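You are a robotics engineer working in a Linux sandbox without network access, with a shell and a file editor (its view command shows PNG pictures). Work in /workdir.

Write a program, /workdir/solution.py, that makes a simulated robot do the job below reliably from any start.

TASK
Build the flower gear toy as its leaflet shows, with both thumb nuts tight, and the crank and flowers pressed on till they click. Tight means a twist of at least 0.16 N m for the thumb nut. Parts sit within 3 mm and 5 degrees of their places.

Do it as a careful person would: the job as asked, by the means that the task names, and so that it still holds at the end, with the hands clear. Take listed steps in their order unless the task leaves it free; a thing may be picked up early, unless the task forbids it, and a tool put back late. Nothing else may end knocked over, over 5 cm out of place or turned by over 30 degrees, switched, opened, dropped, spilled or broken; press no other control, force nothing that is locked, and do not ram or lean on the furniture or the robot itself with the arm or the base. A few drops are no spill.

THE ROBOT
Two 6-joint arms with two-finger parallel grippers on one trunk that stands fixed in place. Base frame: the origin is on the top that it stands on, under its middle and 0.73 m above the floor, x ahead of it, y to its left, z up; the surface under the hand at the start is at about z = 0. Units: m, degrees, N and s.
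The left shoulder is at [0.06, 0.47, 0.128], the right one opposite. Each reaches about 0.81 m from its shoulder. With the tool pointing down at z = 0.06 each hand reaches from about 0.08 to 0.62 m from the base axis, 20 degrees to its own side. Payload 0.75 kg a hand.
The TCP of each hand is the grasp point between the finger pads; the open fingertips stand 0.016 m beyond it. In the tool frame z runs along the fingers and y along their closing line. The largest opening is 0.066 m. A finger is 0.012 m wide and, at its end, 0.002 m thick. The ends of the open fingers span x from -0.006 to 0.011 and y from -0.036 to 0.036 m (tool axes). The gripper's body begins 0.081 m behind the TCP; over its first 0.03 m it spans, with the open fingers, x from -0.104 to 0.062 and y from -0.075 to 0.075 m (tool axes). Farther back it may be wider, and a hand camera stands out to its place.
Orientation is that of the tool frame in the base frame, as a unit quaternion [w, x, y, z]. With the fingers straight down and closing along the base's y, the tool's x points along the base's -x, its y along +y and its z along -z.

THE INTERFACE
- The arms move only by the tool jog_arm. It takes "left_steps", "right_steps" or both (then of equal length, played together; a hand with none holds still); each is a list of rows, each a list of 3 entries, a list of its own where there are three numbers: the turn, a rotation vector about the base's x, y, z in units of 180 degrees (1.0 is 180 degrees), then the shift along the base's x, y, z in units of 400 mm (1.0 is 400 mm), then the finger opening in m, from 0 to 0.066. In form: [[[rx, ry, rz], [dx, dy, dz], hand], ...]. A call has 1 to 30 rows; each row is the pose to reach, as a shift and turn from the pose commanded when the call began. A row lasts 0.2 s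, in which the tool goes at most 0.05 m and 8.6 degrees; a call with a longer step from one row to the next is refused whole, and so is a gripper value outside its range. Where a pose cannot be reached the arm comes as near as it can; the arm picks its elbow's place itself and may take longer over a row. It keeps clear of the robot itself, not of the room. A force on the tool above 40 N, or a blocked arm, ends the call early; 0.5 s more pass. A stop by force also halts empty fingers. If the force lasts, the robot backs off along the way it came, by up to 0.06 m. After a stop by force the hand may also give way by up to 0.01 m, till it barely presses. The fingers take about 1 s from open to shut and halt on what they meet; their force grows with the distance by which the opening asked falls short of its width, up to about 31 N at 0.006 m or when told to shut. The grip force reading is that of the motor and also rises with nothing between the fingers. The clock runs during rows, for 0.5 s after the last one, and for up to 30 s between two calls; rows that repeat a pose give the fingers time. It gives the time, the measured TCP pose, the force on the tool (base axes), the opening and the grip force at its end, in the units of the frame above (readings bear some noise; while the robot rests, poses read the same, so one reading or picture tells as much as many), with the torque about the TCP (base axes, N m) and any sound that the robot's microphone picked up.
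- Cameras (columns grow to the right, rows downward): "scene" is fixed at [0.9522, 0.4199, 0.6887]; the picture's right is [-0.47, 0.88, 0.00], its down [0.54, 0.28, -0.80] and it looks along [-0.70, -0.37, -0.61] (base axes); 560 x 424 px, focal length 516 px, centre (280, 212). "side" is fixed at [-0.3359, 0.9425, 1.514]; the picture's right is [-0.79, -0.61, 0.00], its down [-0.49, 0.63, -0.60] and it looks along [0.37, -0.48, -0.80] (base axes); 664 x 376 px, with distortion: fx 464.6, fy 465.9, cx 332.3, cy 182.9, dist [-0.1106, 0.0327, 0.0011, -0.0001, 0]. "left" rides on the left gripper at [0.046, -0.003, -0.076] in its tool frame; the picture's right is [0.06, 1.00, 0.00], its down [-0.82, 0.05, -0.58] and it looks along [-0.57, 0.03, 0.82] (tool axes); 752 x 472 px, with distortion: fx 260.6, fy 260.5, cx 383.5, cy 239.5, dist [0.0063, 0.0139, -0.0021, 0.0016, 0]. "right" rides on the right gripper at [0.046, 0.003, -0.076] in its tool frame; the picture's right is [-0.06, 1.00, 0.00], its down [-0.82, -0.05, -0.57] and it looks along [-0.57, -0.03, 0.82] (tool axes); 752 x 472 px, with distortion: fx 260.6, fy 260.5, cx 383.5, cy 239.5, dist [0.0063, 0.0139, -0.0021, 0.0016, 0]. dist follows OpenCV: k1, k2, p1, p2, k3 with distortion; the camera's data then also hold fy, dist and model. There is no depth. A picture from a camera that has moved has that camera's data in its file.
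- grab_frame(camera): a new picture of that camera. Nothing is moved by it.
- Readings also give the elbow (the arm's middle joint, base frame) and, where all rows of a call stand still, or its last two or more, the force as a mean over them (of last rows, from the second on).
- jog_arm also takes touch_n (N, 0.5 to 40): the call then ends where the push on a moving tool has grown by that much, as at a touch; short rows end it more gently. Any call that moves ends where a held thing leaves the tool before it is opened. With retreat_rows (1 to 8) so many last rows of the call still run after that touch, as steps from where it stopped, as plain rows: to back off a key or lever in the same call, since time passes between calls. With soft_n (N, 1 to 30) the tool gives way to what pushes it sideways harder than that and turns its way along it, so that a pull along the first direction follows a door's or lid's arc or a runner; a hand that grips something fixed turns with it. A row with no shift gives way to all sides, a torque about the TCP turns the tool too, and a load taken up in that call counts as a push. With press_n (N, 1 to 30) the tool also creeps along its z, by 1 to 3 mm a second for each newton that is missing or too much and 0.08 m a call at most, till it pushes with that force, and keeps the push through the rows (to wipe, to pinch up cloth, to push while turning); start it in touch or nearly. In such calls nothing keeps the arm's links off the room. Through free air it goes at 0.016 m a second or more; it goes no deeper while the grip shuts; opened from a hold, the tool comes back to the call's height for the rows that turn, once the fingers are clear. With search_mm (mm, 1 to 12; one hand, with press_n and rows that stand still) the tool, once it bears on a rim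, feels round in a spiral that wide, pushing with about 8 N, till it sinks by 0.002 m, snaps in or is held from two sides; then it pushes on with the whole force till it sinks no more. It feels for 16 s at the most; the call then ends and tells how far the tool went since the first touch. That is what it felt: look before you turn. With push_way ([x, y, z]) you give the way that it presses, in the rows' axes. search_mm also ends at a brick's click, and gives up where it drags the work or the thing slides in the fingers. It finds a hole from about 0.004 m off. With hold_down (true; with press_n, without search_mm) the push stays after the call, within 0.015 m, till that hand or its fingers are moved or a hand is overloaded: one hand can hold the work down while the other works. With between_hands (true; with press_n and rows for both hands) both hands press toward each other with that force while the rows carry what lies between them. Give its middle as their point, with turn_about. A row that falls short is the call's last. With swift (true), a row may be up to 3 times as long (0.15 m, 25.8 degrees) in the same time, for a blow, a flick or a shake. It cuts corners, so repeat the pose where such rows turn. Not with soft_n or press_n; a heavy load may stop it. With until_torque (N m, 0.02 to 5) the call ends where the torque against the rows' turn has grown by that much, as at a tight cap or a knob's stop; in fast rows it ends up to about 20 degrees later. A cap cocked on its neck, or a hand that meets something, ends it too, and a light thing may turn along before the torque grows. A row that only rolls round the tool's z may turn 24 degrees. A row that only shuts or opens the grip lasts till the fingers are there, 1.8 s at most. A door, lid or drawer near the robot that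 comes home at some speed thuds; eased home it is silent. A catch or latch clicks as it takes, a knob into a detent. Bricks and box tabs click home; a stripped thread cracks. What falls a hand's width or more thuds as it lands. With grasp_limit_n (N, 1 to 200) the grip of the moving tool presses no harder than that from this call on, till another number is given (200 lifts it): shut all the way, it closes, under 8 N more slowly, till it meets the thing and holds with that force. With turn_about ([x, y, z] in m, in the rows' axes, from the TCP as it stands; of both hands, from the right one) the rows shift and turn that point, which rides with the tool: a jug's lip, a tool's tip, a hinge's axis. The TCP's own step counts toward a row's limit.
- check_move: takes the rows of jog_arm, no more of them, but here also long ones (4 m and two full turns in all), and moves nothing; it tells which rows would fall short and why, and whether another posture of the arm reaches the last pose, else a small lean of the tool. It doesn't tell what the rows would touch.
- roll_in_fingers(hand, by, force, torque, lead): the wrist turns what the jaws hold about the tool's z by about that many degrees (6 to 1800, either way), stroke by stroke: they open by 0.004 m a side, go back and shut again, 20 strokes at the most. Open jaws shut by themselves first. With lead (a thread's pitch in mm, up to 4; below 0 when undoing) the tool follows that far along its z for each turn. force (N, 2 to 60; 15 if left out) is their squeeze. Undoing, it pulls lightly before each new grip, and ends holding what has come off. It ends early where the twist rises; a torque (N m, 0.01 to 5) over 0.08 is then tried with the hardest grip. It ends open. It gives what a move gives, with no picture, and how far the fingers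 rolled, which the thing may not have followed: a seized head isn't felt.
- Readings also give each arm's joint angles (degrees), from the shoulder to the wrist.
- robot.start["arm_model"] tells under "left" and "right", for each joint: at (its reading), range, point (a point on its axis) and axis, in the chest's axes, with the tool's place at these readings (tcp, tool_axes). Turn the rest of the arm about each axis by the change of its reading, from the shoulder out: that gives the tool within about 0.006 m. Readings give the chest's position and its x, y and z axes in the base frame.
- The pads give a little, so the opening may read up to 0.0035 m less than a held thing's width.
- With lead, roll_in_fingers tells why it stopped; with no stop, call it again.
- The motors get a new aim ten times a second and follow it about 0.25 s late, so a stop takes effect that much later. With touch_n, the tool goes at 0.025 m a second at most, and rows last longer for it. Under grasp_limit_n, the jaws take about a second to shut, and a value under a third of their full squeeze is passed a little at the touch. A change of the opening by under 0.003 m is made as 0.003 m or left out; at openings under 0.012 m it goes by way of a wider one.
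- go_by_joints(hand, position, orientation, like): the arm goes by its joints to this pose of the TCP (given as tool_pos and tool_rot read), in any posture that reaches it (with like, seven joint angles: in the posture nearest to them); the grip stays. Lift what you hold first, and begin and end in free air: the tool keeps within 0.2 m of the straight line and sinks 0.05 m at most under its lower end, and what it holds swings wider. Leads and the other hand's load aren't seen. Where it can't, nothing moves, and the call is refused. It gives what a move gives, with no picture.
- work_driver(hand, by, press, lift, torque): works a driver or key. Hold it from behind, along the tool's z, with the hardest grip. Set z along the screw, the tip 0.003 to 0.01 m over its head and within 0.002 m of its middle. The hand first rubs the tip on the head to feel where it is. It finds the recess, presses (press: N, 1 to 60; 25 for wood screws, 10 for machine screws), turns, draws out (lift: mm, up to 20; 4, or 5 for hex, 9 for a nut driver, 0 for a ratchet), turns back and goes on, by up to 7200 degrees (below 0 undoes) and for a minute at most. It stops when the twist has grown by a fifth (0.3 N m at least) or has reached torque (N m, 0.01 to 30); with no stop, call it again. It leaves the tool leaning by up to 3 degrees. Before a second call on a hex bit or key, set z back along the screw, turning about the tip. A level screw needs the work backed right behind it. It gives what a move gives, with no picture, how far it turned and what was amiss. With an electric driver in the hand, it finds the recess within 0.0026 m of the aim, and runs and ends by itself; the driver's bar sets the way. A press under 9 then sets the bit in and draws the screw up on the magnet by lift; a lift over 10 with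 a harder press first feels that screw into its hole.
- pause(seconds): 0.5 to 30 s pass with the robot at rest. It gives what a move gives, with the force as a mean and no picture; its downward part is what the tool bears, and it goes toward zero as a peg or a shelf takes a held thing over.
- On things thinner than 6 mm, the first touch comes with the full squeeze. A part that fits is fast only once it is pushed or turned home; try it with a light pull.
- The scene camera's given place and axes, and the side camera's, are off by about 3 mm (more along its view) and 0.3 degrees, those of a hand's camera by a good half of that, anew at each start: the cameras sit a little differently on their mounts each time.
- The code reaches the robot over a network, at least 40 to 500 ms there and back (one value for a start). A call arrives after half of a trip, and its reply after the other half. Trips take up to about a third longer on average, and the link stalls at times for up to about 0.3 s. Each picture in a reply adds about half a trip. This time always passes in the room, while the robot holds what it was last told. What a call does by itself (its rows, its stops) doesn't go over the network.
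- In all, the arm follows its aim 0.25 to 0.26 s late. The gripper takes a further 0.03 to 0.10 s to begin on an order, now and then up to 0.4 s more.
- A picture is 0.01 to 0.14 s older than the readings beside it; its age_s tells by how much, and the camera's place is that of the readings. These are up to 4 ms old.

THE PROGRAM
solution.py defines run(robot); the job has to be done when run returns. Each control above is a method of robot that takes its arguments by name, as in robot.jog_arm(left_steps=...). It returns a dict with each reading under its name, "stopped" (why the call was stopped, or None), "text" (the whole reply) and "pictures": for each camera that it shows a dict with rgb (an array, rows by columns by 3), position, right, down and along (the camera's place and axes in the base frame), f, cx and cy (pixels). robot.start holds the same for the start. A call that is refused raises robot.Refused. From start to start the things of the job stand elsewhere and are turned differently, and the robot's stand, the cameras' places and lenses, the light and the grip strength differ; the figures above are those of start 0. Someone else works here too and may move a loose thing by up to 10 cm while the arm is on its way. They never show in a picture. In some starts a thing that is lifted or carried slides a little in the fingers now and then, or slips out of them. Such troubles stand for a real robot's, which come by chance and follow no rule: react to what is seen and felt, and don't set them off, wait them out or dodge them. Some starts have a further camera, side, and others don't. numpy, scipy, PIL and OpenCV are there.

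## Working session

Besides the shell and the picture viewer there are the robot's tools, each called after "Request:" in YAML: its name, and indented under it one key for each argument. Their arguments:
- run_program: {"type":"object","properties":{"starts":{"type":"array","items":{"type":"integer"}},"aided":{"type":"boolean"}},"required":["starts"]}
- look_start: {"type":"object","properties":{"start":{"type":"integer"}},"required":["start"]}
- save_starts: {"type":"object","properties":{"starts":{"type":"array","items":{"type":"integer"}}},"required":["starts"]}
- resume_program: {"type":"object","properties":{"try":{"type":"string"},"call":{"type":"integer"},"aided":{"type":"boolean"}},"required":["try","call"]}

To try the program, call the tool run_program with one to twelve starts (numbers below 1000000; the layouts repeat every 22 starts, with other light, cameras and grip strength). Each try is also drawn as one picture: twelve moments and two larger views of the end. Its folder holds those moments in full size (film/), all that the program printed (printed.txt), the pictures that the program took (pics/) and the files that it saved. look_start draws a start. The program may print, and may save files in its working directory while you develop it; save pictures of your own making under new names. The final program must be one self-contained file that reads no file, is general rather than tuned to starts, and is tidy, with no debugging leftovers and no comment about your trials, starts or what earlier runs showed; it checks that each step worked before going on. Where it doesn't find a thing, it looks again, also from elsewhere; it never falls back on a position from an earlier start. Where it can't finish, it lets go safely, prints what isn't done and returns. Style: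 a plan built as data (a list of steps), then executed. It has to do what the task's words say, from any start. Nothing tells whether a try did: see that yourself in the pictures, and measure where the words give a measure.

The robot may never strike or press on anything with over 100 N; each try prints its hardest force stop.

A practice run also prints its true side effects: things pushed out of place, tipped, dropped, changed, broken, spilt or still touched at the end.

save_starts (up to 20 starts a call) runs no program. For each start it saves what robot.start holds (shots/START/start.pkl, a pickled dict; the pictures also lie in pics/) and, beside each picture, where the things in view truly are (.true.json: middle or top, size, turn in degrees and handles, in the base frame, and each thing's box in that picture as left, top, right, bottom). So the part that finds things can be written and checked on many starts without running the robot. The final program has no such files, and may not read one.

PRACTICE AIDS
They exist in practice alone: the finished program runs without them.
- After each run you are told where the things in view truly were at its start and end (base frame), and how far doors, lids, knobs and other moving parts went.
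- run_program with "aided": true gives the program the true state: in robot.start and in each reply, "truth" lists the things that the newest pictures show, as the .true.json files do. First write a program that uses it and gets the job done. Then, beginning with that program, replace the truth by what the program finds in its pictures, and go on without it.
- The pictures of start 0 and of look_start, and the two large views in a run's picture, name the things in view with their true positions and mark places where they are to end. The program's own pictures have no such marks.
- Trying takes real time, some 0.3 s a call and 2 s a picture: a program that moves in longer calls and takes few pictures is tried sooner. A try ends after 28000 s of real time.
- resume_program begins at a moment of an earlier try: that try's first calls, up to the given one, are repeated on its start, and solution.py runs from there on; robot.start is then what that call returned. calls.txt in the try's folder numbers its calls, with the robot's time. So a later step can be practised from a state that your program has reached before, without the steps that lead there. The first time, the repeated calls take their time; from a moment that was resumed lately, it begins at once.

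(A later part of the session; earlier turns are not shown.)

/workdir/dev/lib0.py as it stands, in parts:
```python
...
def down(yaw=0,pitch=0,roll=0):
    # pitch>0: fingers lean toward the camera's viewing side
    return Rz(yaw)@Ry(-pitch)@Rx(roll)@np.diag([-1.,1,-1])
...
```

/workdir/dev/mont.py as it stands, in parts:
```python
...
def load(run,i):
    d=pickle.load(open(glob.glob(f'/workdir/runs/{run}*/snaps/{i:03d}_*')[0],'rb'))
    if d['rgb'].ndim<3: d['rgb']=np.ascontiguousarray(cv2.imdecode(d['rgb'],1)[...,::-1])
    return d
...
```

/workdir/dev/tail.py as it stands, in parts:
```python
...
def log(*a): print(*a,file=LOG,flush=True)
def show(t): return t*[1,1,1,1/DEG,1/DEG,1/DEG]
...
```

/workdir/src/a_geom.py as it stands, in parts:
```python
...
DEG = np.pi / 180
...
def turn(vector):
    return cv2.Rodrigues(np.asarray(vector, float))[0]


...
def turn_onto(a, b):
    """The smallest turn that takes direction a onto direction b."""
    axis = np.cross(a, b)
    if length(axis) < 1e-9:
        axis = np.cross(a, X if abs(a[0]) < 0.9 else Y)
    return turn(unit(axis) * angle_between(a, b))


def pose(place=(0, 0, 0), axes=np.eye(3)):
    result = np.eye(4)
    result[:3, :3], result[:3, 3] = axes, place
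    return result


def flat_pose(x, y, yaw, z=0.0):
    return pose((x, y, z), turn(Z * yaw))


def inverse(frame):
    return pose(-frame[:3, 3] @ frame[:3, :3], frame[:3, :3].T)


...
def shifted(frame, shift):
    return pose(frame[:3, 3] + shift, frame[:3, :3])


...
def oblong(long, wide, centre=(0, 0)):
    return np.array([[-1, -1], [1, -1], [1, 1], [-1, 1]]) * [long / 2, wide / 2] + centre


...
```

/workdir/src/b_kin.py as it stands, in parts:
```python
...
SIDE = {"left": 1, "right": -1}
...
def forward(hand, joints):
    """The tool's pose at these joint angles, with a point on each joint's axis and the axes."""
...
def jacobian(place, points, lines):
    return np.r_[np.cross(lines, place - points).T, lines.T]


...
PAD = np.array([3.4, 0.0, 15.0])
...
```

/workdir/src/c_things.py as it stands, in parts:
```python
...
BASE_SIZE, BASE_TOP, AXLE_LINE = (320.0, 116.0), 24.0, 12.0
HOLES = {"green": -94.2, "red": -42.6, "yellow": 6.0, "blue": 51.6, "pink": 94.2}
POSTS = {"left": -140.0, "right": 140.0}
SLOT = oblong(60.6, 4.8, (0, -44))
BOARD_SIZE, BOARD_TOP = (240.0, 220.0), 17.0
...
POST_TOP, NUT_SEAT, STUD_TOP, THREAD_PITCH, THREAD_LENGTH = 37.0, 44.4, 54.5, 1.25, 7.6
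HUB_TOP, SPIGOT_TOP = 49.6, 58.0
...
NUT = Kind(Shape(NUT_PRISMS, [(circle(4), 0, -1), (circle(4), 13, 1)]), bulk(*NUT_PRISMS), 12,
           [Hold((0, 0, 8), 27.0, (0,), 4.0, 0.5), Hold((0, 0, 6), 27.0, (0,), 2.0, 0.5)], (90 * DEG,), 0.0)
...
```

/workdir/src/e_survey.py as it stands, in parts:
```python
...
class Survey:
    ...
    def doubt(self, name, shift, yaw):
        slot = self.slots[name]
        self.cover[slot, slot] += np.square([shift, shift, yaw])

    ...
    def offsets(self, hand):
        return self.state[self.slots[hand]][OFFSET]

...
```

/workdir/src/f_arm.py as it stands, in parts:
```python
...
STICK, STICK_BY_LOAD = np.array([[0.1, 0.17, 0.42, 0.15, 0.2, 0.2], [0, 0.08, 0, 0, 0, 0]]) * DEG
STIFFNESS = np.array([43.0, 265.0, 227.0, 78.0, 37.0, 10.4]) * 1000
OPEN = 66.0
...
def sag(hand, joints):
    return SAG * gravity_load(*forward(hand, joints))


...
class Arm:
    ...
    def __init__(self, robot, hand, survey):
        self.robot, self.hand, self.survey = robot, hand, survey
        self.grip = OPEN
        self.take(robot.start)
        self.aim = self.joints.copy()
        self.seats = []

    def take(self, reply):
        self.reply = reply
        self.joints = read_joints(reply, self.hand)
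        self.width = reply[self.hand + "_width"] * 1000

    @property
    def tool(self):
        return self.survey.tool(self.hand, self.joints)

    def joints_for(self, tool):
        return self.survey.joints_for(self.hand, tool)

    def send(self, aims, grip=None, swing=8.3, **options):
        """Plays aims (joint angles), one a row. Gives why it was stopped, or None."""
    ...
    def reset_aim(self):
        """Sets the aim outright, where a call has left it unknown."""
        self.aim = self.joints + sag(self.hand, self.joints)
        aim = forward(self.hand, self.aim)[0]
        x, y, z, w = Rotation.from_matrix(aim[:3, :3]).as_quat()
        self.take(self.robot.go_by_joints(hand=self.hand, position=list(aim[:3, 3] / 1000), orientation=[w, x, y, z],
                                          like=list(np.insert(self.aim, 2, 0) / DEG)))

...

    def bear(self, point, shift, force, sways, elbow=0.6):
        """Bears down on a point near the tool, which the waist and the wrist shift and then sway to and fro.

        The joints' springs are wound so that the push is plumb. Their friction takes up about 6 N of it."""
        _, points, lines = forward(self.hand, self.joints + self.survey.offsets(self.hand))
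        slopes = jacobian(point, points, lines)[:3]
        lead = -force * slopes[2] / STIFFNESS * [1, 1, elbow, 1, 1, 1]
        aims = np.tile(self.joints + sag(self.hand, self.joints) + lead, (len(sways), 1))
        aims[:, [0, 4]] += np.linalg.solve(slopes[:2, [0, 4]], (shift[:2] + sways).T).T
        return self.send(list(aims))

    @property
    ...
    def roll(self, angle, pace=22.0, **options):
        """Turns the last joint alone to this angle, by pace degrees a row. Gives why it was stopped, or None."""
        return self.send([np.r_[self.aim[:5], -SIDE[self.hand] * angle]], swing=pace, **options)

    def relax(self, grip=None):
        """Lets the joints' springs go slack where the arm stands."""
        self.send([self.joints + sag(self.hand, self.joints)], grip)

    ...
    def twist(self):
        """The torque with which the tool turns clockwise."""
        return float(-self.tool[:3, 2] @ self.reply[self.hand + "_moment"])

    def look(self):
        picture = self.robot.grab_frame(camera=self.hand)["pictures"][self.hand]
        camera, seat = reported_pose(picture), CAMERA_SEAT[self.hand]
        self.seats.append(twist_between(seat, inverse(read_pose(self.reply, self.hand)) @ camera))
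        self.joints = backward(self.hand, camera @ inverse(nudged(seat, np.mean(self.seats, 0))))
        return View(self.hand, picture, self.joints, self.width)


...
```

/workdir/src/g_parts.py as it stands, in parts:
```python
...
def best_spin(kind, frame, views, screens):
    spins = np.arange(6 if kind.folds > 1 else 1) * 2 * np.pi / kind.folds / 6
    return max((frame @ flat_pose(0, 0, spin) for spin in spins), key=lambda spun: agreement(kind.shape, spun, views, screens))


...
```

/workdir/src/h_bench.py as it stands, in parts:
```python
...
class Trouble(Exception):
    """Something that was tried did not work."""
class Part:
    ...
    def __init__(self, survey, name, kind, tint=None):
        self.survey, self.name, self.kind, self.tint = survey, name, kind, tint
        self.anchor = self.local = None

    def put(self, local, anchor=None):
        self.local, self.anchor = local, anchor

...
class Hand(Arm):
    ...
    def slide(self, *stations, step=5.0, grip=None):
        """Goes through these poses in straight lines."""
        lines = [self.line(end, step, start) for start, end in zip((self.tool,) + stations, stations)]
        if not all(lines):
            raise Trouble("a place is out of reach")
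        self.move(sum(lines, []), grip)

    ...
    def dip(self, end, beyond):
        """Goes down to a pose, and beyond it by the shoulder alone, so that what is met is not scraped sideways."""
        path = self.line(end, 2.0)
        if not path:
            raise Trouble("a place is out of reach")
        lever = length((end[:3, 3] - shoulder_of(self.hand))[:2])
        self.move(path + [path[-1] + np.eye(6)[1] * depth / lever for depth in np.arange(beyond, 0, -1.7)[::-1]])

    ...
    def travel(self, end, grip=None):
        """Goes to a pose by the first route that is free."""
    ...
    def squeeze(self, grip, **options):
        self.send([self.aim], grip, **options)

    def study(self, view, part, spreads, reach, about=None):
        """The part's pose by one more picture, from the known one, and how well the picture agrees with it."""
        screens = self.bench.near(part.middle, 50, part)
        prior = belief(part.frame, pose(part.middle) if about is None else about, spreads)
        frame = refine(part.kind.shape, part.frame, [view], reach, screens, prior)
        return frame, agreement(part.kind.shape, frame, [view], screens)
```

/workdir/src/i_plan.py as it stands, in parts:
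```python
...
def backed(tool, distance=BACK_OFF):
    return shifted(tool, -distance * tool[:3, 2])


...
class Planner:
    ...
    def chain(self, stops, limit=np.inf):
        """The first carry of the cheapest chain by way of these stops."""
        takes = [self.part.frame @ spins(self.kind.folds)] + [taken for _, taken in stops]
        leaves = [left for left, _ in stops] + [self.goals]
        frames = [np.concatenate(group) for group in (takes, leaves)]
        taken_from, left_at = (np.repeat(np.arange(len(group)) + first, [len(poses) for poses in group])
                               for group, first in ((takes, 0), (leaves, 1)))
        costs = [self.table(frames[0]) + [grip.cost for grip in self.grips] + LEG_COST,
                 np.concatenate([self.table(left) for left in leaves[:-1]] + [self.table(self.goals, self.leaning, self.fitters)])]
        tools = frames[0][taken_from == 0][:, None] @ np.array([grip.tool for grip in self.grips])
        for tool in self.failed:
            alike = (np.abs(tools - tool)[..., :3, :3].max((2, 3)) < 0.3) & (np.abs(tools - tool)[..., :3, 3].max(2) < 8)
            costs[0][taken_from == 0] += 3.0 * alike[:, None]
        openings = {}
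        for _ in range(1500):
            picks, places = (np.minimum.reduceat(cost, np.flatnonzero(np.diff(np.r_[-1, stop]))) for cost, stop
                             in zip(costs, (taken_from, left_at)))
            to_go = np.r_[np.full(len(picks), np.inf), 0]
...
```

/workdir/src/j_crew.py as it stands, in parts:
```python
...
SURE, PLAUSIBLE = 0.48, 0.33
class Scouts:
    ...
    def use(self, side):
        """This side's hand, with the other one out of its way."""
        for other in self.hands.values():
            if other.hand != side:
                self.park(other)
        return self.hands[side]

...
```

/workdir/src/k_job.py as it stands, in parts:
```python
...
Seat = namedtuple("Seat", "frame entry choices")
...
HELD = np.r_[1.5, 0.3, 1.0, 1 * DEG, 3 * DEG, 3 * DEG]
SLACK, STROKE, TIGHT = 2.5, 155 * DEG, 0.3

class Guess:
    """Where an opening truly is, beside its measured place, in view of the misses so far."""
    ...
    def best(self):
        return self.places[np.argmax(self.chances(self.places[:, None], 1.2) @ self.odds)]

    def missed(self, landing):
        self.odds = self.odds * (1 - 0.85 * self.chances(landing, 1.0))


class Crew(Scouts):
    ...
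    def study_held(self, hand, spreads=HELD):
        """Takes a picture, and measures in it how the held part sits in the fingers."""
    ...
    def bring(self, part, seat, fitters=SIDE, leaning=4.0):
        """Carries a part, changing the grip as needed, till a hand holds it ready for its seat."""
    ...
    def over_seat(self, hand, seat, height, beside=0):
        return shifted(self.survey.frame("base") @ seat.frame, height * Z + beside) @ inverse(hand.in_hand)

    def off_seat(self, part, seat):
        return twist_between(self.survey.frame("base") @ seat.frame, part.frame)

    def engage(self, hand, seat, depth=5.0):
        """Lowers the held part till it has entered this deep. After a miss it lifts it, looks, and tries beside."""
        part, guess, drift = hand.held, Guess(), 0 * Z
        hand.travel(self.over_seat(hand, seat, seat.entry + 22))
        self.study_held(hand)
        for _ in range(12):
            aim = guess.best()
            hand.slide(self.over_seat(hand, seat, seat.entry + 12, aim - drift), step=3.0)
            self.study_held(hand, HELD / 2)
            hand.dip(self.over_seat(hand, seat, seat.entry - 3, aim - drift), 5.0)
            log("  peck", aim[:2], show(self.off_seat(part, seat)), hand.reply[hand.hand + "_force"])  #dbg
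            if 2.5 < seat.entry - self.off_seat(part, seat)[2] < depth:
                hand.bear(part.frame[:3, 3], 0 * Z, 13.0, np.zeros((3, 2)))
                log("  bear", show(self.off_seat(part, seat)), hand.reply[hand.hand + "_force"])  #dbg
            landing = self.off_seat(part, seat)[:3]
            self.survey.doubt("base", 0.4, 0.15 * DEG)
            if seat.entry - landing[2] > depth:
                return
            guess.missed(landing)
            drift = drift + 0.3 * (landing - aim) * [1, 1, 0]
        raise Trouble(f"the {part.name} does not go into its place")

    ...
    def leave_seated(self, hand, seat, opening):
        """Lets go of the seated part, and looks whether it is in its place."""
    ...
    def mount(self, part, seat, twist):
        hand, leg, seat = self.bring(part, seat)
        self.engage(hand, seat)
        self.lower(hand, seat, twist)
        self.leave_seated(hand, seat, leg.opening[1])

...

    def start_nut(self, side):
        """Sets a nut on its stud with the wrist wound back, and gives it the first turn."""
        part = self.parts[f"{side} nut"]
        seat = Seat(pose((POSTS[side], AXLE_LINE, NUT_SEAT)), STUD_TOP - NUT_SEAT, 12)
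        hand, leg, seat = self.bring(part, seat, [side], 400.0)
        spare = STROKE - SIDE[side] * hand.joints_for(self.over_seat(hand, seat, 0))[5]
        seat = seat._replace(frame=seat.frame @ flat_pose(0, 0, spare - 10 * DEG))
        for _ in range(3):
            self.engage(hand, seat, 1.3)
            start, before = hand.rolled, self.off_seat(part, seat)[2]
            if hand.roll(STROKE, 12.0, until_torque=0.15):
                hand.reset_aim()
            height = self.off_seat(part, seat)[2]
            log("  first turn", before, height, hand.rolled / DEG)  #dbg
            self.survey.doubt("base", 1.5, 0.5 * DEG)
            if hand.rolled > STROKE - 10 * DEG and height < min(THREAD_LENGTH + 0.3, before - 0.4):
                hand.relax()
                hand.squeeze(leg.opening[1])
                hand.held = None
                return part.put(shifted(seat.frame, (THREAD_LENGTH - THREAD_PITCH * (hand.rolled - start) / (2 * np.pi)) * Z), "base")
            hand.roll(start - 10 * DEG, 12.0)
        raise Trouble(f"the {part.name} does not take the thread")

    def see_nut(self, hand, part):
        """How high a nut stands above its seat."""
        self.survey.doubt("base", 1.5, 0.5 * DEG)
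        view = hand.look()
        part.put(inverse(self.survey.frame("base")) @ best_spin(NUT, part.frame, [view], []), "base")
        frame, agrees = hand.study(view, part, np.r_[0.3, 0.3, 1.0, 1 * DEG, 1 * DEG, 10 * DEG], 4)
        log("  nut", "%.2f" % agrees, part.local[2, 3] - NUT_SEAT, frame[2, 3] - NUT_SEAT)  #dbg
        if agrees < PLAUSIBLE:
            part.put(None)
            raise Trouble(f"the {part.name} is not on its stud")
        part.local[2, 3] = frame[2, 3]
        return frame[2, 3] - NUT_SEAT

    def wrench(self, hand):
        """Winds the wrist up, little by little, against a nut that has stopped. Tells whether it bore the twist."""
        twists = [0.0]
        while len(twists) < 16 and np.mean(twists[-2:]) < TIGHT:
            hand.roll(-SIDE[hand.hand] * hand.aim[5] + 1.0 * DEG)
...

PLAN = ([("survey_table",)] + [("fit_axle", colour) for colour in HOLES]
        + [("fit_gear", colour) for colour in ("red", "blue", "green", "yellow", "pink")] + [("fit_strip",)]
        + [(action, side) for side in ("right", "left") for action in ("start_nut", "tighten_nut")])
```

View /workdir/tmp/a.png

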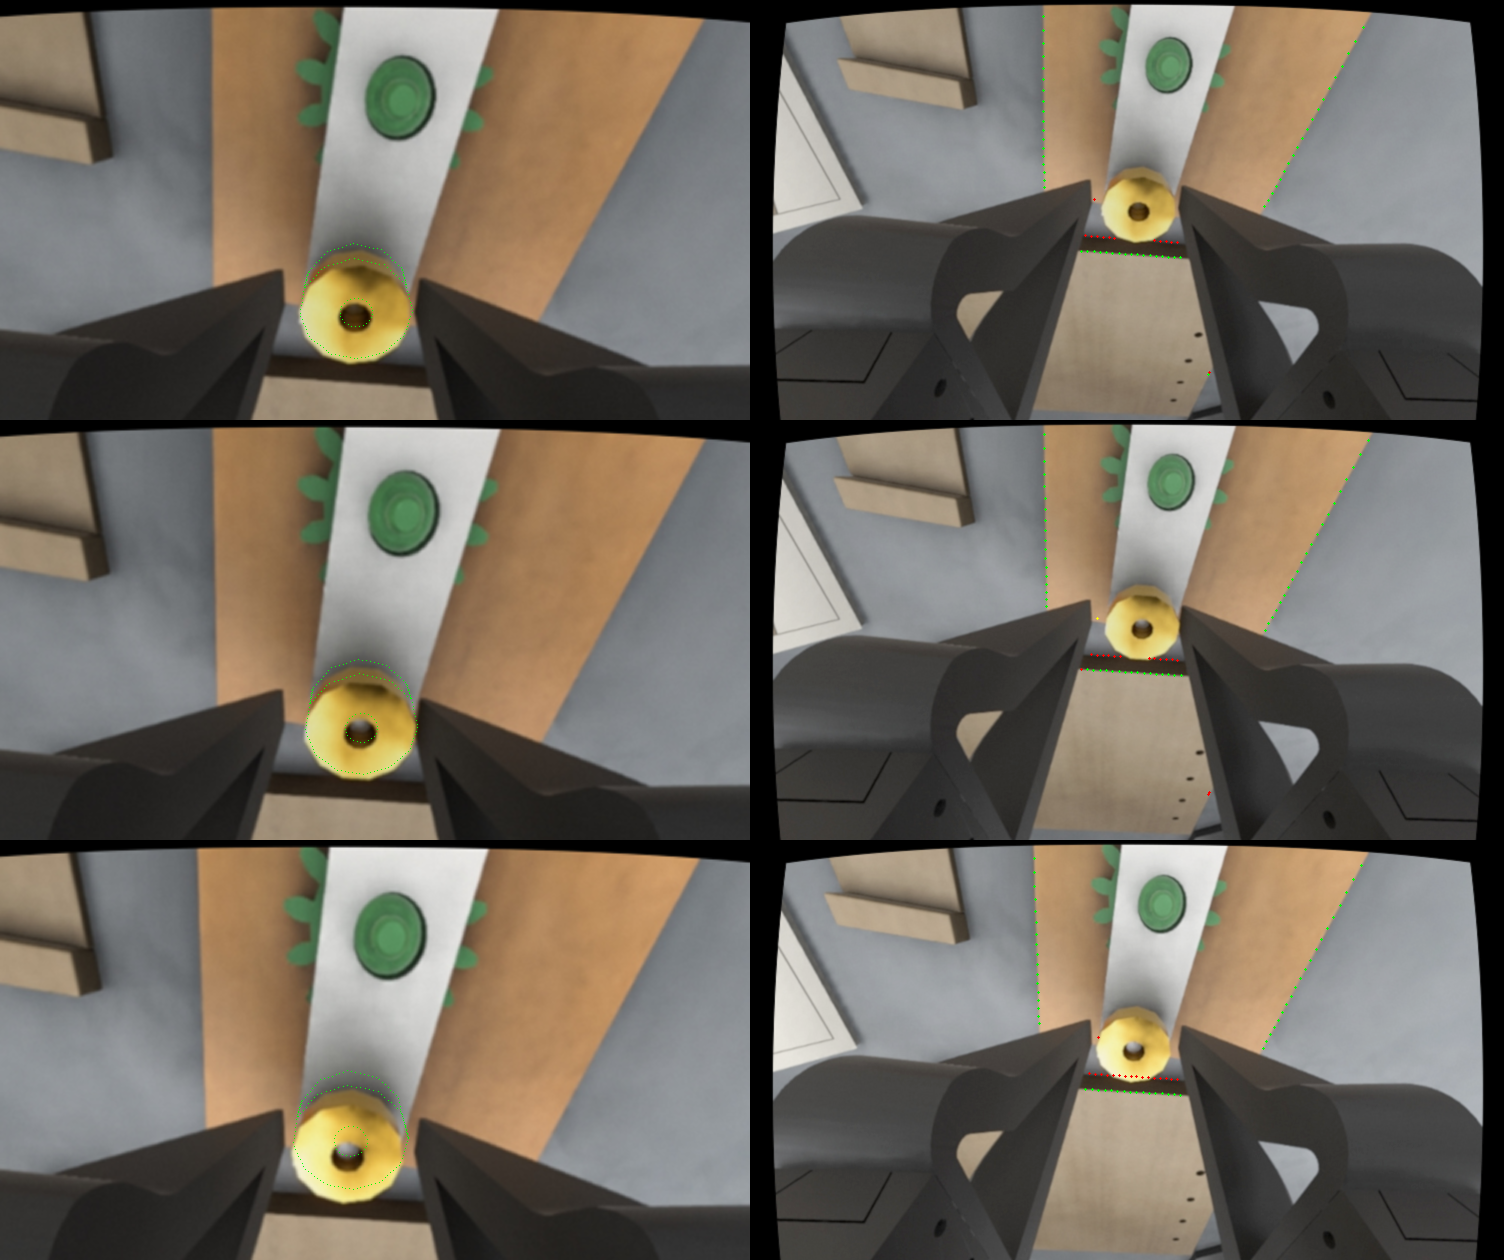

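```bash
cd /workdir; python3 - <<'E'
p='src/k_job.py'; s=open(p).read()
s=s.replace("SLACK, STROKE, TIGHT = 2.5, 155 * DEG, 0.3","SLACK, WOUND_BACK, WOUND_UP, TIGHT = 2.5, -105 * DEG, 158 * DEG, 0.3")
a=s.index("    def start_nut"); b=s.index("PLAN = (")
s=s[:a]+'''    def start_nut(self, side):
        """Sets a nut on its stud with the wrist wound back, and gives it the first turn."""
        part = self.parts[f"{side} nut"]
        seat = Seat(pose((POSTS[side], AXLE_LINE, NUT_SEAT)), STUD_TOP - NUT_SEAT, 12)
        hand, leg, seat = self.bring(part, seat, [side], 400.0)
        rolled = -SIDE[side] * hand.joints_for(self.over_seat(hand, seat, 0))[5]
        seat = seat._replace(frame=seat.frame @ flat_pose(0, 0, rolled - WOUND_BACK))
        for _ in range(3):
            self.engage(hand, seat, 1.3)
            before = self.off_seat(part, seat)[2]
            if hand.roll(WOUND_UP, 12.0, until_torque=0.15):
                hand.reset_aim()
            height = self.off_seat(part, seat)[2]
            log("  first turn", before, height, hand.rolled / DEG)  #dbg
            if hand.rolled > WOUND_UP - 10 * DEG and height < min(THREAD_LENGTH + 0.3, before - 0.3):
                break
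            hand.roll(WOUND_BACK - 10 * DEG, 12.0)
        else:
            raise Trouble(f"the {part.name} does not take the thread")
        hand.relax()
        hand.squeeze(leg.opening[1])
        hand.held = None
        part.put(shifted(seat.frame, (THREAD_LENGTH - 0.75 * THREAD_PITCH) * Z), "base")
        hand.roll(WOUND_BACK)
        if not self.see_nut(hand, part):
            part.put(None)
            raise Trouble(f"the {part.name} did not stay on its stud")

    def see_nut(self, hand, part):
        """Measures how high a nut stands on its stud. Tells whether it was seen there."""
        self.survey.doubt("base", 1.5, 0.5 * DEG)
        view = hand.look()
        part.put(inverse(self.survey.frame("base")) @ best_spin(NUT, part.frame, [view], []), "base")
        frame, agrees = hand.study(view, part, np.r_[0.4, 0.4, 1.0, 1 * DEG, 1 * DEG, 10 * DEG], 6)
        log("  nut", "%.2f" % agrees, part.local[2, 3] - NUT_SEAT, frame[2, 3] - NUT_SEAT)  #dbg
        if agrees > PLAUSIBLE:
            part.local[2, 3] = frame[2, 3]
        return agrees > PLAUSIBLE

    def wrench(self, hand):
        """Winds the wrist up, little by little, against a nut that has stopped. Tells whether it bore the twist."""
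        twists = [0.0]
        while len(twists) < 16 and np.mean(twists[-2:]) < TIGHT and hand.rolled < WOUND_UP + 5 * DEG:
            hand.roll(-SIDE[hand.hand] * hand.aim[5] + 1.0 * DEG)
            twists.append(hand.twist)
        log("   twists", np.array(twists), hand.rolled / DEG)  #dbg
        return np.mean(twists[-2:]) >= TIGHT

    def tighten_nut(self, side):
        """Runs a nut down stroke by stroke, the last of the way slowly, and tries its twist."""
        part, hand, hold = self.parts[f"{side} nut"], self.use(side), NUT.holds[0]
        for _ in range(16):
            axes = turn_onto(hand.tool[:3, 2], -Z) @ hand.tool[:3, :3]
            hand.slide(pose(part.frame[:3, 3] + (hold.centre[2] + PAD[2] - hold.reach) * Z, axes), step=1.0)
            hand.relax(0)
            quick = min(WOUND_BACK + (part.local[2, 3] - NUT_SEAT - 0.9) / THREAD_PITCH * 2 * np.pi, WOUND_UP)
            stopped = quick > WOUND_BACK + 30 * DEG and hand.roll(quick, until_torque=0.15)
            if not stopped and quick < WOUND_UP:
                stopped = hand.roll(WOUND_UP - 10 * DEG, 4.0, until_torque=0.1)
            part.local[2, 3] -= THREAD_PITCH * (hand.rolled - WOUND_BACK) / (2 * np.pi)
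            log("  stroke", hand.rolled / DEG, stopped, "%.2f" % hand.twist, hand.width)  #dbg
            tight = (stopped or hand.twist > 0.17) and self.wrench(hand)
            hand.squeeze(hold.width + 8)
            if stopped:
                hand.reset_aim()
            hand.roll(WOUND_BACK)
            self.see_nut(hand, part)
            if tight and part.local[2, 3] > NUT_SEAT + 1.2:
                raise Trouble(f"the {part.name} binds above its seat")
            if tight:
                return hand.slide(backed(hand.tool), step=6.0)
        raise Trouble(f"the {part.name} does not get tight")


'''+s[b:]
open(p,'w').write(s)
p='src/i_plan.py'; s=open(p).read()
s=s.replace('''        tools = frames[0][taken_from == 0]''','''        across = self.goals[:, None, :3, :3] @ np.array([grip.tool[:3, 1] for grip in self.grips])[..., None]
        costs[1][-len(self.goals):] += 1.5 * (across[..., 0] @ self.bench.survey.frame("base")[:3, 1])[:, None] ** 4
        tools = frames[0][taken_from == 0]''')
open(p,'w').write(s)
E
cat > dev/exp5.py <<'E'
def flower_exp(self,colour):
    part=self.parts[colour+' flower']; seat=Seat(pose((HOLES[colour],AXLE_LINE,HUB_TOP)),SPIGOT_TOP-HUB_TOP,24)
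    hand,leg,seat=self.bring(part,seat); side=hand.hand
    def off(): return self.off_seat(part,seat)
    def say(t): log('   ',t,self.robot.calls,show(off()),hand.reply[side+'_force'],hand.width)
    hand.travel(self.over_seat(hand,seat,seat.entry+22)); self.study_held(hand)
    guess=Guess()
    for k in range(10):
        bias=guess.best() if k else np.array([4.,0,0])
        hand.slide(self.over_seat(hand,seat,seat.entry+12,bias),step=3.0); self.study_held(hand,HELD/2)
        hand.dip(self.over_seat(hand,seat,seat.entry-3,bias),5.0); say('peck %s'%bias)
        self.survey.doubt('base',0.5,0.2*DEG)
        if k==0: ref=off()[2]
        elif off()[2]<ref-1.3: break
        guess.missed(off()[:3])
    for f in (12,16,20,24,28,32,36):
        hand.bear(part.frame[:3,3],0*Z,f,np.zeros((3,2))); say('bear %d'%f)
        if 'click' in hand.reply['text']: break
    self.study_held(hand); say('looked')
    self.leave_seated(hand,seat,leg.opening[1])
Crew.flower_exp=flower_exp
PLAN+=[('flower_exp','blue'),('flower_exp','red')]
E
python3 dev/build.py resume=025_start2:14 exp=exp5
```

```text
1911 lines
```

Request:
resume_program:
  try: "025_start2"
  call: 334

```text
start 2: the program ran to its end; ended at 834 s after 145 calls; force stops 0; side effects: none; picture: runs/026_start2/film.png
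truly, at the start (base frame, m): gear toy base middle [0.28, -0.025, 0.027], turned -90.0 degrees; green hub gear middle [0.287, 0.243, 0.034], turned -85.0 degrees; red hub gear middle [0.39, 0.393, 0.034], turned 67.0 degrees; yellow hub gear middle [0.28, 0.356, 0.034], turned -51.0 degrees; blue hub gear middle [0.371, 0.193, 0.034], turned 33.0 degrees; pink hub gear middle [0.373, 0.295, 0.034], turned -17.0 degrees; bridge strip middle [0.4, -0.025, 0.018], turned -90.0 degrees; gift sign middle [0.235, -0.4, 0.026], turned -90.0 degrees; green crank middle [0.38, -0.179, 0.008], turned -98.0 degrees; red flower middle [0.391, -0.356, 0.028], turned -135.0 degrees; yellow flower middle [0.303, -0.438, 0.028], turned -135.0 degrees; blue flower middle [0.33, -0.375, 0.028], turned 41.0 degrees; pink flower middle [0.276, -0.298, 0.028], turned -90.0 degrees; thumb nut middle [0.185, -0.221, 0.007], turned -46.0 degrees; thumb nut middle [0.204, -0.329, 0.024], turned -15.0 degrees; bridge rest middle [0.4, -0.025, 0.007], turned -90.0 degrees
truly, at the end (base frame, m): gear toy base middle [0.274, -0.025, 0.027], turned -92.0 degrees; green hub gear middle [0.289, 0.069, 0.041], turned -106.0 degrees; red hub gear middle [0.287, 0.018, 0.041], turned 17.0 degrees; yellow hub gear middle [0.286, -0.031, 0.041], turned -76.0 degrees; blue hub gear middle [0.285, -0.077, 0.041], turned 8.0 degrees; pink hub gear middle [0.284, -0.119, 0.041], turned -73.0 degrees; bridge strip middle [0.285, -0.025, 0.041], turned -92.0 degrees; gift sign middle [0.235, -0.4, 0.026], turned -90.0 degrees; green crank middle [0.38, -0.179, 0.008], turned -98.0 degrees; red flower middle [0.287, 0.018, 0.06], turned -106.0 degrees; yellow flower middle [0.303, -0.438, 0.028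], turned -135.0 degrees; blue flower middle [0.285, -0.077, 0.06], turned 15.0 degrees; pink flower middle [0.276, -0.298, 0.028], turned -90.0 degrees; thumb nut middle [0.29, 0.115, 0.051], turned 177.0 degrees; thumb nut middle [0.283, -0.165, 0.051], turned 115.0 degrees; bridge rest middle [0.4, -0.025, 0.007], turned -90.0 degrees
```

```bash
cd /workdir; grep -v 'look ' runs/026_start2/log.txt
```

```text
STEP 14 start_nut ['left'] call 334 t 593.5 real 0 cpu 1
  plan 8.3 2 legs, checks 8
 leg right hold 27.0 from [ 191.08 -221.94    0.25] tilt0 yaw0 to [165.  -0.   0.] tilt0 yaw74 (40.0, 35.0)
  before 0.74 [-1.69 -0.23  0.59  0.7  -0.41  1.09]
  grasp [ 0.62 -0.23 -0.11  0.25  0.09 -0.45] width 26.9 27.0
  held 0.84 [ 0.53 -0.09 -0.67  0.16  0.31  0.36]
  laid at 1.220129816276669 [-2.3, -7.0, 9.3]
  lies 0.58 [ 1.62  2.41  2.03  4.59 -1.38 -0.07]
  plan 4.3 1 legs, checks 4
 leg left hold 27.0 from [166.35   1.14  -0.55] tilt4 yaw-105 to [294.76 109.67  44.4 ] tilt0 yaw-31 (40.0, 35.0)
  before 0.80 [-0.39 -1.91  1.24 -4.12  1.66 -0.05]
  grasp [ 0.74 -0.09 -1.06  0.1  -0.2   0.03] width 26.9 27.0
  held 0.78 [-0.46  0.12 -0.38 -0.1  -0.44 -0.34]
  held 0.77 [ 0.01  0.    0.01 -0.    0.09  0.06]
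  peck [-0. -0.] [-0.54  0.43  8.1  -0.17 -0.14 -0.08] [-3.8, 7.3, 9.9]
  first turn 8.099888951561113 6.894930373161401 157.56592190940668
  nut 0.79 6.662499999999987 6.943939814829953
STEP 15 tighten_nut ['left'] call 362 t 653.7 real 74 cpu 2
  stroke 157.55384463729254 None 0.02 26.200000000000003
  nut 0.75 6.032294520950451 6.370363304606364
  stroke 157.37198623628535 None -0.08 24.8
  nut 0.78 5.45934946350814 5.309553504129163
  stroke 157.2918571003451 None 0.03 24.8
  nut 0.80 4.398817889197396 4.503949362326956
  stroke 157.19739441069302 None 0.04 25.9
  nut 0.76 3.5935417428453675 3.605424048716472
  stroke 157.3172175329555 None 0.04 26.599999999999998
  nut 0.55 2.6946003767270454 2.563055993998475
  stroke 157.379041682846 None 0.05 26.9
  nut 0.56 1.6520176548219254 1.3252938671490355
  stroke 147.4881366888371 None 0.01 26.599999999999998
  nut 0.70 0.4485989480905701 0.8153042491859068
   >> 409 jog_arm stopped in row 20 (left hand): the torque grew by the amount asked; the commanded pose is now the measured one
  stroke -33.53569069941965 stopped in row 20 (left hand): the torque grew by the amount asked; the commanded pose is now the measured one -0.21 24.8
   twists [ 0.   -0.08  0.04  0.25  0.33  0.32] -32.485224140889706
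  nut 0.75 0.5671642863366557 0.4860340109759065
STEP 16 flower_exp ['blue'] call 419 t 746.7 real 254 cpu 3
  plan 4.1 1 legs, checks 2
 leg right hold 30.5 from [ 337.62 -374.82   15.76] tilt1 yaw41 to [291.06 -76.9   49.6 ] tilt0 yaw14 (43.5, 38.5)
  before 0.77 [-1.12  0.14  1.91  1.39 -0.08  0.08]
  grasp [-0.45 -0.33 -0.29  0.12  0.02 -0.17] width 31.5 30.5
  held 0.63 [ 0.18  0.11  0.06 -0.57  0.13  0.24]
  held 0.67 [-0.01  0.04  0.03 -0.12 -0.04 -0.01]
    peck [4. 0. 0.] 430 [ 4.51  0.59  8.65 -0.   -0.22  0.24] [-3.9, -7.2, 11.5] 31.5
  held 0.69 [ 0.02  0.01  0.02 -0.05  0.1  -0.03]
    peck [-0. -0.  0.] 433 [ 1.24  0.11  8.78 -0.11 -0.05 -0.06] [-0.5, -2.5, 15.8] 31.5
  held 0.69 [ 0.05  0.03 -0.05 -0.1   0.08  0.11]
    peck [-0.3 -0.   0. ] 436 [-0.76 -0.54  1.75 -0.57  0.1   0.49] [0.3, 0.2, 3.9] 31.5
    bear 12 437 [-0.76 -0.55  1.57 -0.58  0.11  0.49] [-1.6, -2.2, 6.8] 31.5
    bear 16 438 [-0.78 -0.61  1.36 -0.63  0.11  0.5 ] [0.6, -0.8, 11.0] 31.5
   >> 439 jog_arm heard: snap
    bear 20 439 [-0.83 -0.72  0.3  -0.79  0.1   0.48] [-0.7, -1.8, 14.4] 31.5
    bear 24 440 [-0.83 -0.72  0.3  -0.79  0.1   0.48] [-0.1, 0.0, 20.6] 31.5
    bear 28 441 [-0.83 -0.72  0.3  -0.79  0.1   0.48] [-1.1, -3.4, 23.2] 31.5
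    bear 32 442 [-0.86 -0.59  0.25 -0.84  0.02  0.53] [-3.4, -4.2, 25.8] 31.5
    bear 36 443 [-0.82 -0.61  0.26 -0.86 -0.02  0.55] [-5.5, -8.9, 28.6] 31.5
  held 0.67 [-0.12  0.02  0.1  -0.1  -0.16 -0.29]
    looked 444 [-0.29 -0.74  0.22 -0.6  -0.1   0.71] [-5.5, -8.9, 28.6] 31.5
  seated 0.74 [-0.31 -0.43  0.88 -0.03 -0.66  0.84]
STEP 17 flower_exp ['red'] call 448 t 788.1 real 332 cpu 4
  plan 4.2 1 legs, checks 3
 leg right hold 30.5 from [ 398.96 -355.21   15.79] tilt1 yaw-14 to [290.82  17.83  49.6 ] tilt0 yaw14 (43.5, 38.5)
  before 0.77 [-1.88  0.69  1.8   1.09  1.08 -0.23]
  grasp [ 0.82  0.82 -1.08  0.18 -0.21 -0.26] width 31.5 30.5
  held 0.60 [ 0.29 -0.03 -0.57 -0.08 -0.13  0.36]
  held 0.63 [ 0.09  0.01 -0.02 -0.02  0.19  0.  ]
    peck [4. 0. 0.] 458 [ 4.71  1.4   8.55  0.14 -0.06  0.05] [-3.0, -4.5, 8.7] 31.5
  held 0.62 [ 0.    0.02  0.06 -0.03  0.15  0.01]
    peck [-0. -0.  0.] 461 [ 0.78  0.86  8.68  0.16 -0.18  0.08] [-5.3, -11.9, 9.2] 31.5
  held 0.65 [ 0.03  0.01 -0.   -0.03  0.21  0.02]
    peck [-0.3 -0.3  0. ] 464 [-0.12  0.32  8.55  0.07 -0.4   0.26] [-5.6, -11.0, 5.2] 31.5
  held 0.68 [ 0.02  0.01 -0.01 -0.03  0.06 -0.02]
    peck [-0.  -0.6  0. ] 467 [-0.17 -0.3   1.91 -0.39  0.14 -0.07] [0.2, 0.8, 3.6] 31.5
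    bear 12 468 [-0.41 -0.39  1.11 -0.49  0.13 -0.05] [-1.4, -2.3, 6.4] 31.5
   >> 469 jog_arm heard: snap
    bear 16 469 [-0.23 -0.3   0.19 -0.72  0.26 -0.07] [-4.2, -10.3, 8.2] 31.5
    bear 20 470 [-0.18 -0.22  0.13 -0.78  0.21 -0.05] [-5.6, -8.2, 13.5] 31.5
    bear 24 471 [-0.19 -0.25  0.18 -0.88  0.26 -0.05] [-5.8, -10.3, 17.1] 31.5
    bear 28 472 [-0.22 -0.18  0.13 -0.95  0.31 -0.05] [-6.1, -12.0, 19.2] 31.5
    bear 32 473 [-0.3  -0.25  0.05 -1.05  0.27  0.02] [0.4, 1.4, 29.5] 31.5
    bear 36 474 [-0.32 -0.27  0.03 -1.09  0.28  0.02] [-2.5, -7.2, 30.4] 31.5
  held 0.67 [-0.22  0.04 -0.03 -0.24 -0.58 -0.26]
    looked 475 [ 0.1  -0.36 -0.05 -0.61 -0.26  0.24] [-2.5, -7.2, 30.4] 31.5
  seated 0.71 [-0.17  0.13  0.57  0.4  -0.79  0.26]
END call 479 real 410 cpu 6 MB 111
```

```bash
cd /workdir; python3 -c "
import pickle
for c in pickle.load(open('runs/026_start2/log.pkl','rb')):
    if 'snap' in c[3]['text']: print({k:v for k,v in c[3].items() if not k.startswith(('left','right','chest','text'))})"
python3 - <<'E'
p='/workdir/src/f_arm.py'; s=open(p).read()
s=s.replace("        self.grip = OPEN\n","        self.grip, self.clicked = OPEN, False\n")
s=s.replace('''        self.width = reply[self.hand + "_width"] * 1000
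''','''        self.width = reply[self.hand + "_width"] * 1000
        self.clicked |= any(sound in str(reply.get("heard")) for sound in ("snap", "click"))
''')
s=s.replace('''    def bear(self, point, shift, force, sways, elbow=0.6):
        """Bears down on a point near the tool, which the waist and the wrist shift and then sway to and fro.

        The joints' springs are wound so that the push is plumb. Their friction takes up about 6 N of it."""
        _, points, lines = forward(self.hand, self.joints + self.survey.offsets(self.hand))
        slopes = jacobian(point, points, lines)[:3]
        lead = -force * slopes[2] / STIFFNESS * [1, 1, elbow, 1, 1, 1]
        aims = np.tile(self.joints + sag(self.hand, self.joints) + lead, (len(sways), 1))
        aims[:, [0, 4]] += np.linalg.solve(slopes[:2, [0, 4]], (shift[:2] + sways).T).T
        return self.send(list(aims))
''','''    def bear(self, point, force):
        """Winds the joints' springs so as to push plumb down on a point. Their friction takes up about 6 N."""
        _, points, lines = forward(self.hand, self.joints + self.survey.offsets(self.hand))
        lead = -force * jacobian(point, points, lines)[2] / STIFFNESS
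        return self.send([self.joints + sag(self.hand, self.joints) + lead] * 3)
''')
s=s.replace("STIFFNESS = np.array([43.0, 265.0, 227.0, 78.0, 37.0, 10.4])","STIFFNESS = np.array([43.0, 265.0, 380.0, 78.0, 37.0, 10.4])")
open(p,'w').write(s)
p='/workdir/src/h_bench.py'; s=open(p).read()
s=s.replace("        self.anchor = self.local = None\n","        self.anchor = self.local = None\n        self.fast = False\n")
open(p,'w').write(s)
p='/workdir/src/k_job.py'; s=open(p).read()
s=s.replace("hand.bear(part.frame[:3, 3], 0 * Z, 13.0, np.zeros((3, 2)))","hand.bear(part.frame[:3, 3], 13.0)")
s=s.replace('''

PLAN = (''','''
    def press(self, hand, point):
        """Bears down on a point harder and harder till there is a click. Tells whether there was one."""
        for force in range(14, 41, 4):
            if not hand.clicked and hand.bear(point, force):
                hand.reset_aim()
                break
            log("  press", force, hand.clicked, hand.tool[2, 3], hand.reply[hand.hand + "_force"], hand.width)  #dbg
        return hand.clicked

    def fit_cap(self, name, colour):
        """Sets a flower or the crank on a gear's spigot, and presses it down."""
        part = self.parts[name]
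        hand, leg, seat = self.bring(part, Seat(pose((HOLES[colour], AXLE_LINE, HUB_TOP)), SPIGOT_TOP - HUB_TOP, 24))
        hand.clicked = False
        self.engage(hand, seat, 4.0)
        part.fast = self.press(hand, part.frame[:3, 3])
        log("  pressed", show(self.off_seat(part, seat)))  #dbg
        self.leave_seated(hand, seat, leg.opening[1])

    def fit_sign(self):
        self.mount(self.parts["sign"], Seat(pose((*SLOT.mean(0), BASE_TOP - SLOT_DEPTH)), SLOT_DEPTH, 1), 1 * DEG)


PLAN = (''')
s=s.replace('''for action in ("start_nut", "tighten_nut")])''','''for action in ("start_nut", "tighten_nut")]
        + [("fit_cap", f"{colour} flower", colour) for colour in ("blue", "red", "yellow", "pink")]
        + [("fit_cap", "crank", "green"), ("fit_sign",)])''')
open(p,'w').write(s)
p='/workdir/src/c_things.py'; s=open(p).read()
s=s.replace("SLOT = oblong(60.6, 4.8, (0, -44))","SLOT, SLOT_DEPTH = oblong(60.6, 4.8, (0, -44)), 12.0")
open(p,'w').write(s)
E
python3 dev/build.py resume=026_start2:18
```

```text
{'stopped': None, 't': 779.8, 'heard': 'snap'}
{'stopped': None, 't': 823.6, 'heard': 'snap'}
1909 lines
```

Request:
resume_program:
  try: "026_start2"
  call: 479

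```text
start 2: the program ran to its end; ended at 989 s after 106 calls; force stops 0; side effects: none; picture: runs/027_start2/film.png
truly, at the start (base frame, m): gear toy base middle [0.28, -0.025, 0.027], turned -90.0 degrees; green hub gear middle [0.287, 0.243, 0.034], turned -85.0 degrees; red hub gear middle [0.39, 0.393, 0.034], turned 67.0 degrees; yellow hub gear middle [0.28, 0.356, 0.034], turned -51.0 degrees; blue hub gear middle [0.371, 0.193, 0.034], turned 33.0 degrees; pink hub gear middle [0.373, 0.295, 0.034], turned -17.0 degrees; bridge strip middle [0.4, -0.025, 0.018], turned -90.0 degrees; gift sign middle [0.235, -0.4, 0.026], turned -90.0 degrees; green crank middle [0.38, -0.179, 0.008], turned -98.0 degrees; red flower middle [0.391, -0.356, 0.028], turned -135.0 degrees; yellow flower middle [0.303, -0.438, 0.028], turned -135.0 degrees; blue flower middle [0.33, -0.375, 0.028], turned 41.0 degrees; pink flower middle [0.276, -0.298, 0.028], turned -90.0 degrees; thumb nut middle [0.185, -0.221, 0.007], turned -46.0 degrees; thumb nut middle [0.204, -0.329, 0.024], turned -15.0 degrees; bridge rest middle [0.4, -0.025, 0.007], turned -90.0 degrees
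truly, at the end (base frame, m): gear toy base middle [0.274, -0.024, 0.027], turned -92.0 degrees; green hub gear middle [0.289, 0.069, 0.041], turned -106.0 degrees; red hub gear middle [0.287, 0.018, 0.041], turned 17.0 degrees; yellow hub gear middle [0.286, -0.031, 0.041], turned -75.0 degrees; blue hub gear middle [0.285, -0.077, 0.041], turned 8.0 degrees; pink hub gear middle [0.283, -0.12, 0.041], turned -73.0 degrees; bridge strip middle [0.285, -0.025, 0.041], turned -92.0 degrees; gift sign middle [0.235, -0.4, 0.026], turned -90.0 degrees; green crank middle [0.29, -0.307, 0.025], turned -89.0 degrees; red flower middle [0.287, 0.018, 0.06], turned -106.0 degrees; yellow flower middle [0.286, -0.031, 0.06], turned -106.0 degrees; blue flower middle [0.285, -0.077, 0.06], turned 15.0 degrees; pink flower middle [0.283, -0.12, 0.06], turned -76.0 degrees; thumb nut middle [0.29, 0.115, 0.051], turned 177.0 degrees; thumb nut middle [0.283, -0.165, 0.051], turned 115.0 degrees; flower board middle [0.31, -0.34, 0.012], turned -90.0 degrees
FAILED at step 20 fit_cap ['crank', 'green'] Trouble('the crank could not be turned the right way up')
```

```bash
cd /workdir; grep -v 'look ' runs/027_start2/log.txt
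```

```text
STEP 18 fit_cap ['yellow flower', 'yellow'] call 479 t 833.6 real 0 cpu 1
  plan 4.2 1 legs, checks 3
 leg right hold 30.5 from [ 311.13 -437.89   17.22] tilt1 yaw-13 to [289.69 -31.33  49.6 ] tilt0 yaw14 (43.5, 38.5)
  before 0.80 [-1.87  0.52  1.44  1.05  0.73 -0.08]
  grasp [-0.48  0.59 -0.5   0.2  -0.11 -0.17] width 31.5 30.5
  held 0.65 [-0.39 -0.02  0.02 -0.13 -0.47  0.39]
  held 0.66 [-0.04 -0.01  0.08 -0.02  0.02 -0.12]
  peck [-0. -0.] [-0.99 -0.88  1.56 -0.53 -0.    0.15] [-4.1, -4.2, 2.2]
   >> 490 jog_arm heard: snap
  press 14 True 74.4725918100436 [-2.9, -2.9, 6.6] 31.5
  press 18 True 74.4725918100436 [-2.9, -2.9, 6.6] 31.5
  press 22 True 74.4725918100436 [-2.9, -2.9, 6.6] 31.5
  press 26 True 74.4725918100436 [-2.9, -2.9, 6.6] 31.5
  press 30 True 74.4725918100436 [-2.9, -2.9, 6.6] 31.5
  press 34 True 74.4725918100436 [-2.9, -2.9, 6.6] 31.5
  press 38 True 74.4725918100436 [-2.9, -2.9, 6.6] 31.5
  pressed [-1.04 -0.81  0.21 -0.66  0.02  0.17]
  seated 0.78 [-0.25 -0.11  0.81  0.09 -0.82  0.29]
STEP 19 fit_cap ['pink flower', 'pink'] call 494 t 858.4 real 28 cpu 2
  plan 4.4 1 legs, checks 6
 leg right hold 30.5 from [ 283.55 -297.5    16.42] tilt2 yaw30 to [ 288.2  -119.28   49.6 ] tilt0 yaw44 (43.5, 38.5)
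  before 0.79 [-2.44 -0.64  1.71 -0.82  1.83  0.12]
  grasp [-0.62 -0.17  0.07 -0.02  0.04 -0.35] width 31.5 30.5
  held 0.63 [-0.19 -0.04  0.33  0.01  0.2  -0.11]
  held 0.62 [ 0.03 -0.01  0.01  0.02  0.07  0.13]
  peck [-0. -0.] [ 0.46  0.85  8.79  0.18 -0.31  0.38] [0.9, 1.2, 19.3]
  held 0.64 [ 0.04 -0.   -0.02  0.01  0.13 -0.04]
  peck [-0.  -0.3] [ 0.66  0.39  8.76  0.19 -0.29  0.13] [-2.5, -3.6, 16.2]
  held 0.63 [ 0.04  0.01  0.03 -0.03  0.23  0.08]
  peck [-0.3 -0.3] [ 0.64  0.31  8.89  0.05 -0.26 -0.01] [0.1, -0.2, 18.9]
  held 0.63 [ 0.04  0.01 -0.04 -0.04  0.11 -0.1 ]
  peck [-0.6 -0.3] [-1.48 -0.81  1.81 -0.39  0.19 -0.13] [0.6, 1.2, 3.5]
  press 14 False 75.23653193899985 [-0.8, -2.1, 7.2] 31.5
   >> 515 jog_arm heard: snap
  press 18 True 74.30895268073928 [-2.6, -3.3, 11.1] 31.5
  press 22 True 74.30895268073928 [-2.6, -3.3, 11.1] 31.5
  press 26 True 74.30895268073928 [-2.6, -3.3, 11.1] 31.5
  press 30 True 74.30895268073928 [-2.6, -3.3, 11.1] 31.5
  press 34 True 74.30895268073928 [-2.6, -3.3, 11.1] 31.5
  press 38 True 74.30895268073928 [-2.6, -3.3, 11.1] 31.5
  pressed [-1.45 -0.74  0.35 -0.62  0.1  -0.08]
  seated 0.72 [-1.32 -0.5   1.04  1.09 -0.1   0.62]
STEP 20 fit_cap ['crank', 'green'] call 519 t 895.8 real 84 cpu 3
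  plan 20.6 2 legs, checks 38
 leg right hold 11.0 from [ 367.91 -168.89   10.34] tilt9 yaw-7 to [ 277.  -298.8   26.5] tilt0 yaw0 (20.0, 19.0)
  before 0.54 [-0.32 -0.75 -2.41 -2.27 -4.58 -0.8 ]
  grasp [-0.49  0.07 -0.3   0.05 -0.05 -0.23] width 9.5 11.0
  held 0.71 [ 1.22 -0.05 -1.23 -0.9   3.83 -0.04]
  laid at -1.3793770030768222 [-0.7, -1.6, 5.5]
  lies 0.57 [ 1.21 -1.04  2.02  5.83  1.99  1.17]
  plan 20.6 2 legs, checks 51
 leg right hold 11.0 from [ 277.4  -300.75   25.59] tilt5 yaw0 to [ 277.  -298.8   26.5] tilt0 yaw0 (20.0, 19.0)
  before 0.60 [ 0.2   0.3  -0.4   2.36 -1.32 -0.35]
  grasp [-0.44 -0.34 -0.47  0.24 -0.1  -0.08] width 9.5 11.0
  held 0.67 [ 0.42  0.53 -2.1  -1.62  0.42  0.87]
  laid at -0.8677632407004268 [0.7, -0.2, 7.5]
  lies 0.56 [ 0.74 -1.19  1.65  2.67  0.94  1.09]
  plan 18.7 2 legs, checks 39
 leg right hold 11.0 from [ 277.3  -301.12   25.49] tilt2 yaw1 to [ 277.  -298.8   26.5] tilt0 yaw0 (24.0, 19.0)
  before 0.59 [-0.12 -0.13  0.33  2.14 -0.42 -0.08]
  grasp [ 0.22 -0.33 -1.    0.34  0.02 -0.09] width 9.5 11.0
  base again {'base': True, 'flower board': True}
  held 0.66 [ 0.09 -0.05 -0.96 -1.61  0.06  0.04]
  laid at -1.020020691304099 [1.6, -0.8, 7.8]
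  lies 0.56 [ 0.65 -1.42  1.56  3.08  1.13  1.14]
  plan 18.8 2 legs, checks 39
 leg right hold 11.0 from [ 277.21 -301.29   25.67] tilt2 yaw1 to [ 277.  -298.8   26.5] tilt0 yaw0 (24.0, 19.0)
  before 0.57 [ 0.05  0.04  0.07  1.95 -0.85 -0.3 ]
  grasp [-0.56  0.35  0.15  0.4  -0.04 -0.11] width 9.5 11.0
  held 0.63 [ 0.33 -0.07 -1.32 -1.97  0.01 -0.04]
  laid at -0.7651767930649243 [0.6, 0.7, 7.8]
  lies 0.61 [ 0.92 -0.94  1.64  3.6   0.6   1.14]
  plan 18.7 2 legs, checks 39
 leg right hold 11.0 from [ 277.24 -300.34   25.7 ] tilt3 yaw1 to [ 277.  -298.8   26.5] tilt0 yaw0 (24.0, 19.0)
  before 0.60 [ 0.08  0.02  0.27  1.05 -1.17 -0.2 ]
  grasp [ 0.22  0.38 -0.37  0.16  0.02 -0.24] width 9.5 11.0
  held 0.65 [-0.1   0.1  -2.04 -1.92  0.85  0.22]
  laid at -1.4147009400228985 [-1.5, -1.1, 5.5]
  lies 0.57 [ 0.23 -0.6   1.75  3.25  1.07  0.93]
  plan 18.8 2 legs, checks 39
 leg right hold 11.0 from [ 276.77 -300.82   25.68] tilt3 yaw0 to [ 277.  -298.8   26.5] tilt0 yaw0 (24.0, 19.0)
  before 0.59 [-0.06 -0.03  0.03  2.71 -1.03 -0.24]
  grasp [-0.04  0.06 -0.15  0.32  0.15 -0.25] width 9.5 11.0
  held 0.65 [ 0.31  0.19 -1.93 -1.97  0.19  0.45]
  laid at -0.6902048929340054 [0.1, 0.6, 8.4]
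  lies 0.53 [ 0.91 -1.21  1.19  3.09  1.14  0.55]
Traceback (most recent call last):
  File "solution.py", line 1903, in run
    (crew.do if hasattr(crew,'do') else lambda n,*a:getattr(crew,n)(*a))(name,*args)
    ~~~~~~~~~~~~~~~~~~~~~~~~~~~~~~~~~~~~~~~~~~~~~~~~~~~~~~~~~~~~~~~~~~~~^^^^^^^^^^^^
  File "solution.py", line 1903, in <lambda>
    (crew.do if hasattr(crew,'do') else lambda n,*a:getattr(crew,n)(*a))(name,*args)
                                                    ~~~~~~~~~~~~~~~^^^^
  File "solution.py", line 1842, in fit_cap
    hand, leg, seat = self.bring(part, Seat(pose((HOLES[colour], AXLE_LINE, HUB_TOP)), SPIGOT_TOP - HUB_TOP, 24))
                      ~~~~~~~~~~^^^^^^^^^^^^^^^^^^^^^^^^^^^^^^^^^^^^^^^^^^^^^^^^^^^^^^^^^^^^^^^^^^^^^^^^^^^^^^^^^
  File "solution.py", line 1678, in bring
    raise Trouble(f"the {part.name} could not be turned the right way up")
<run_path>.Trouble: the crank could not be turned the right way up
```

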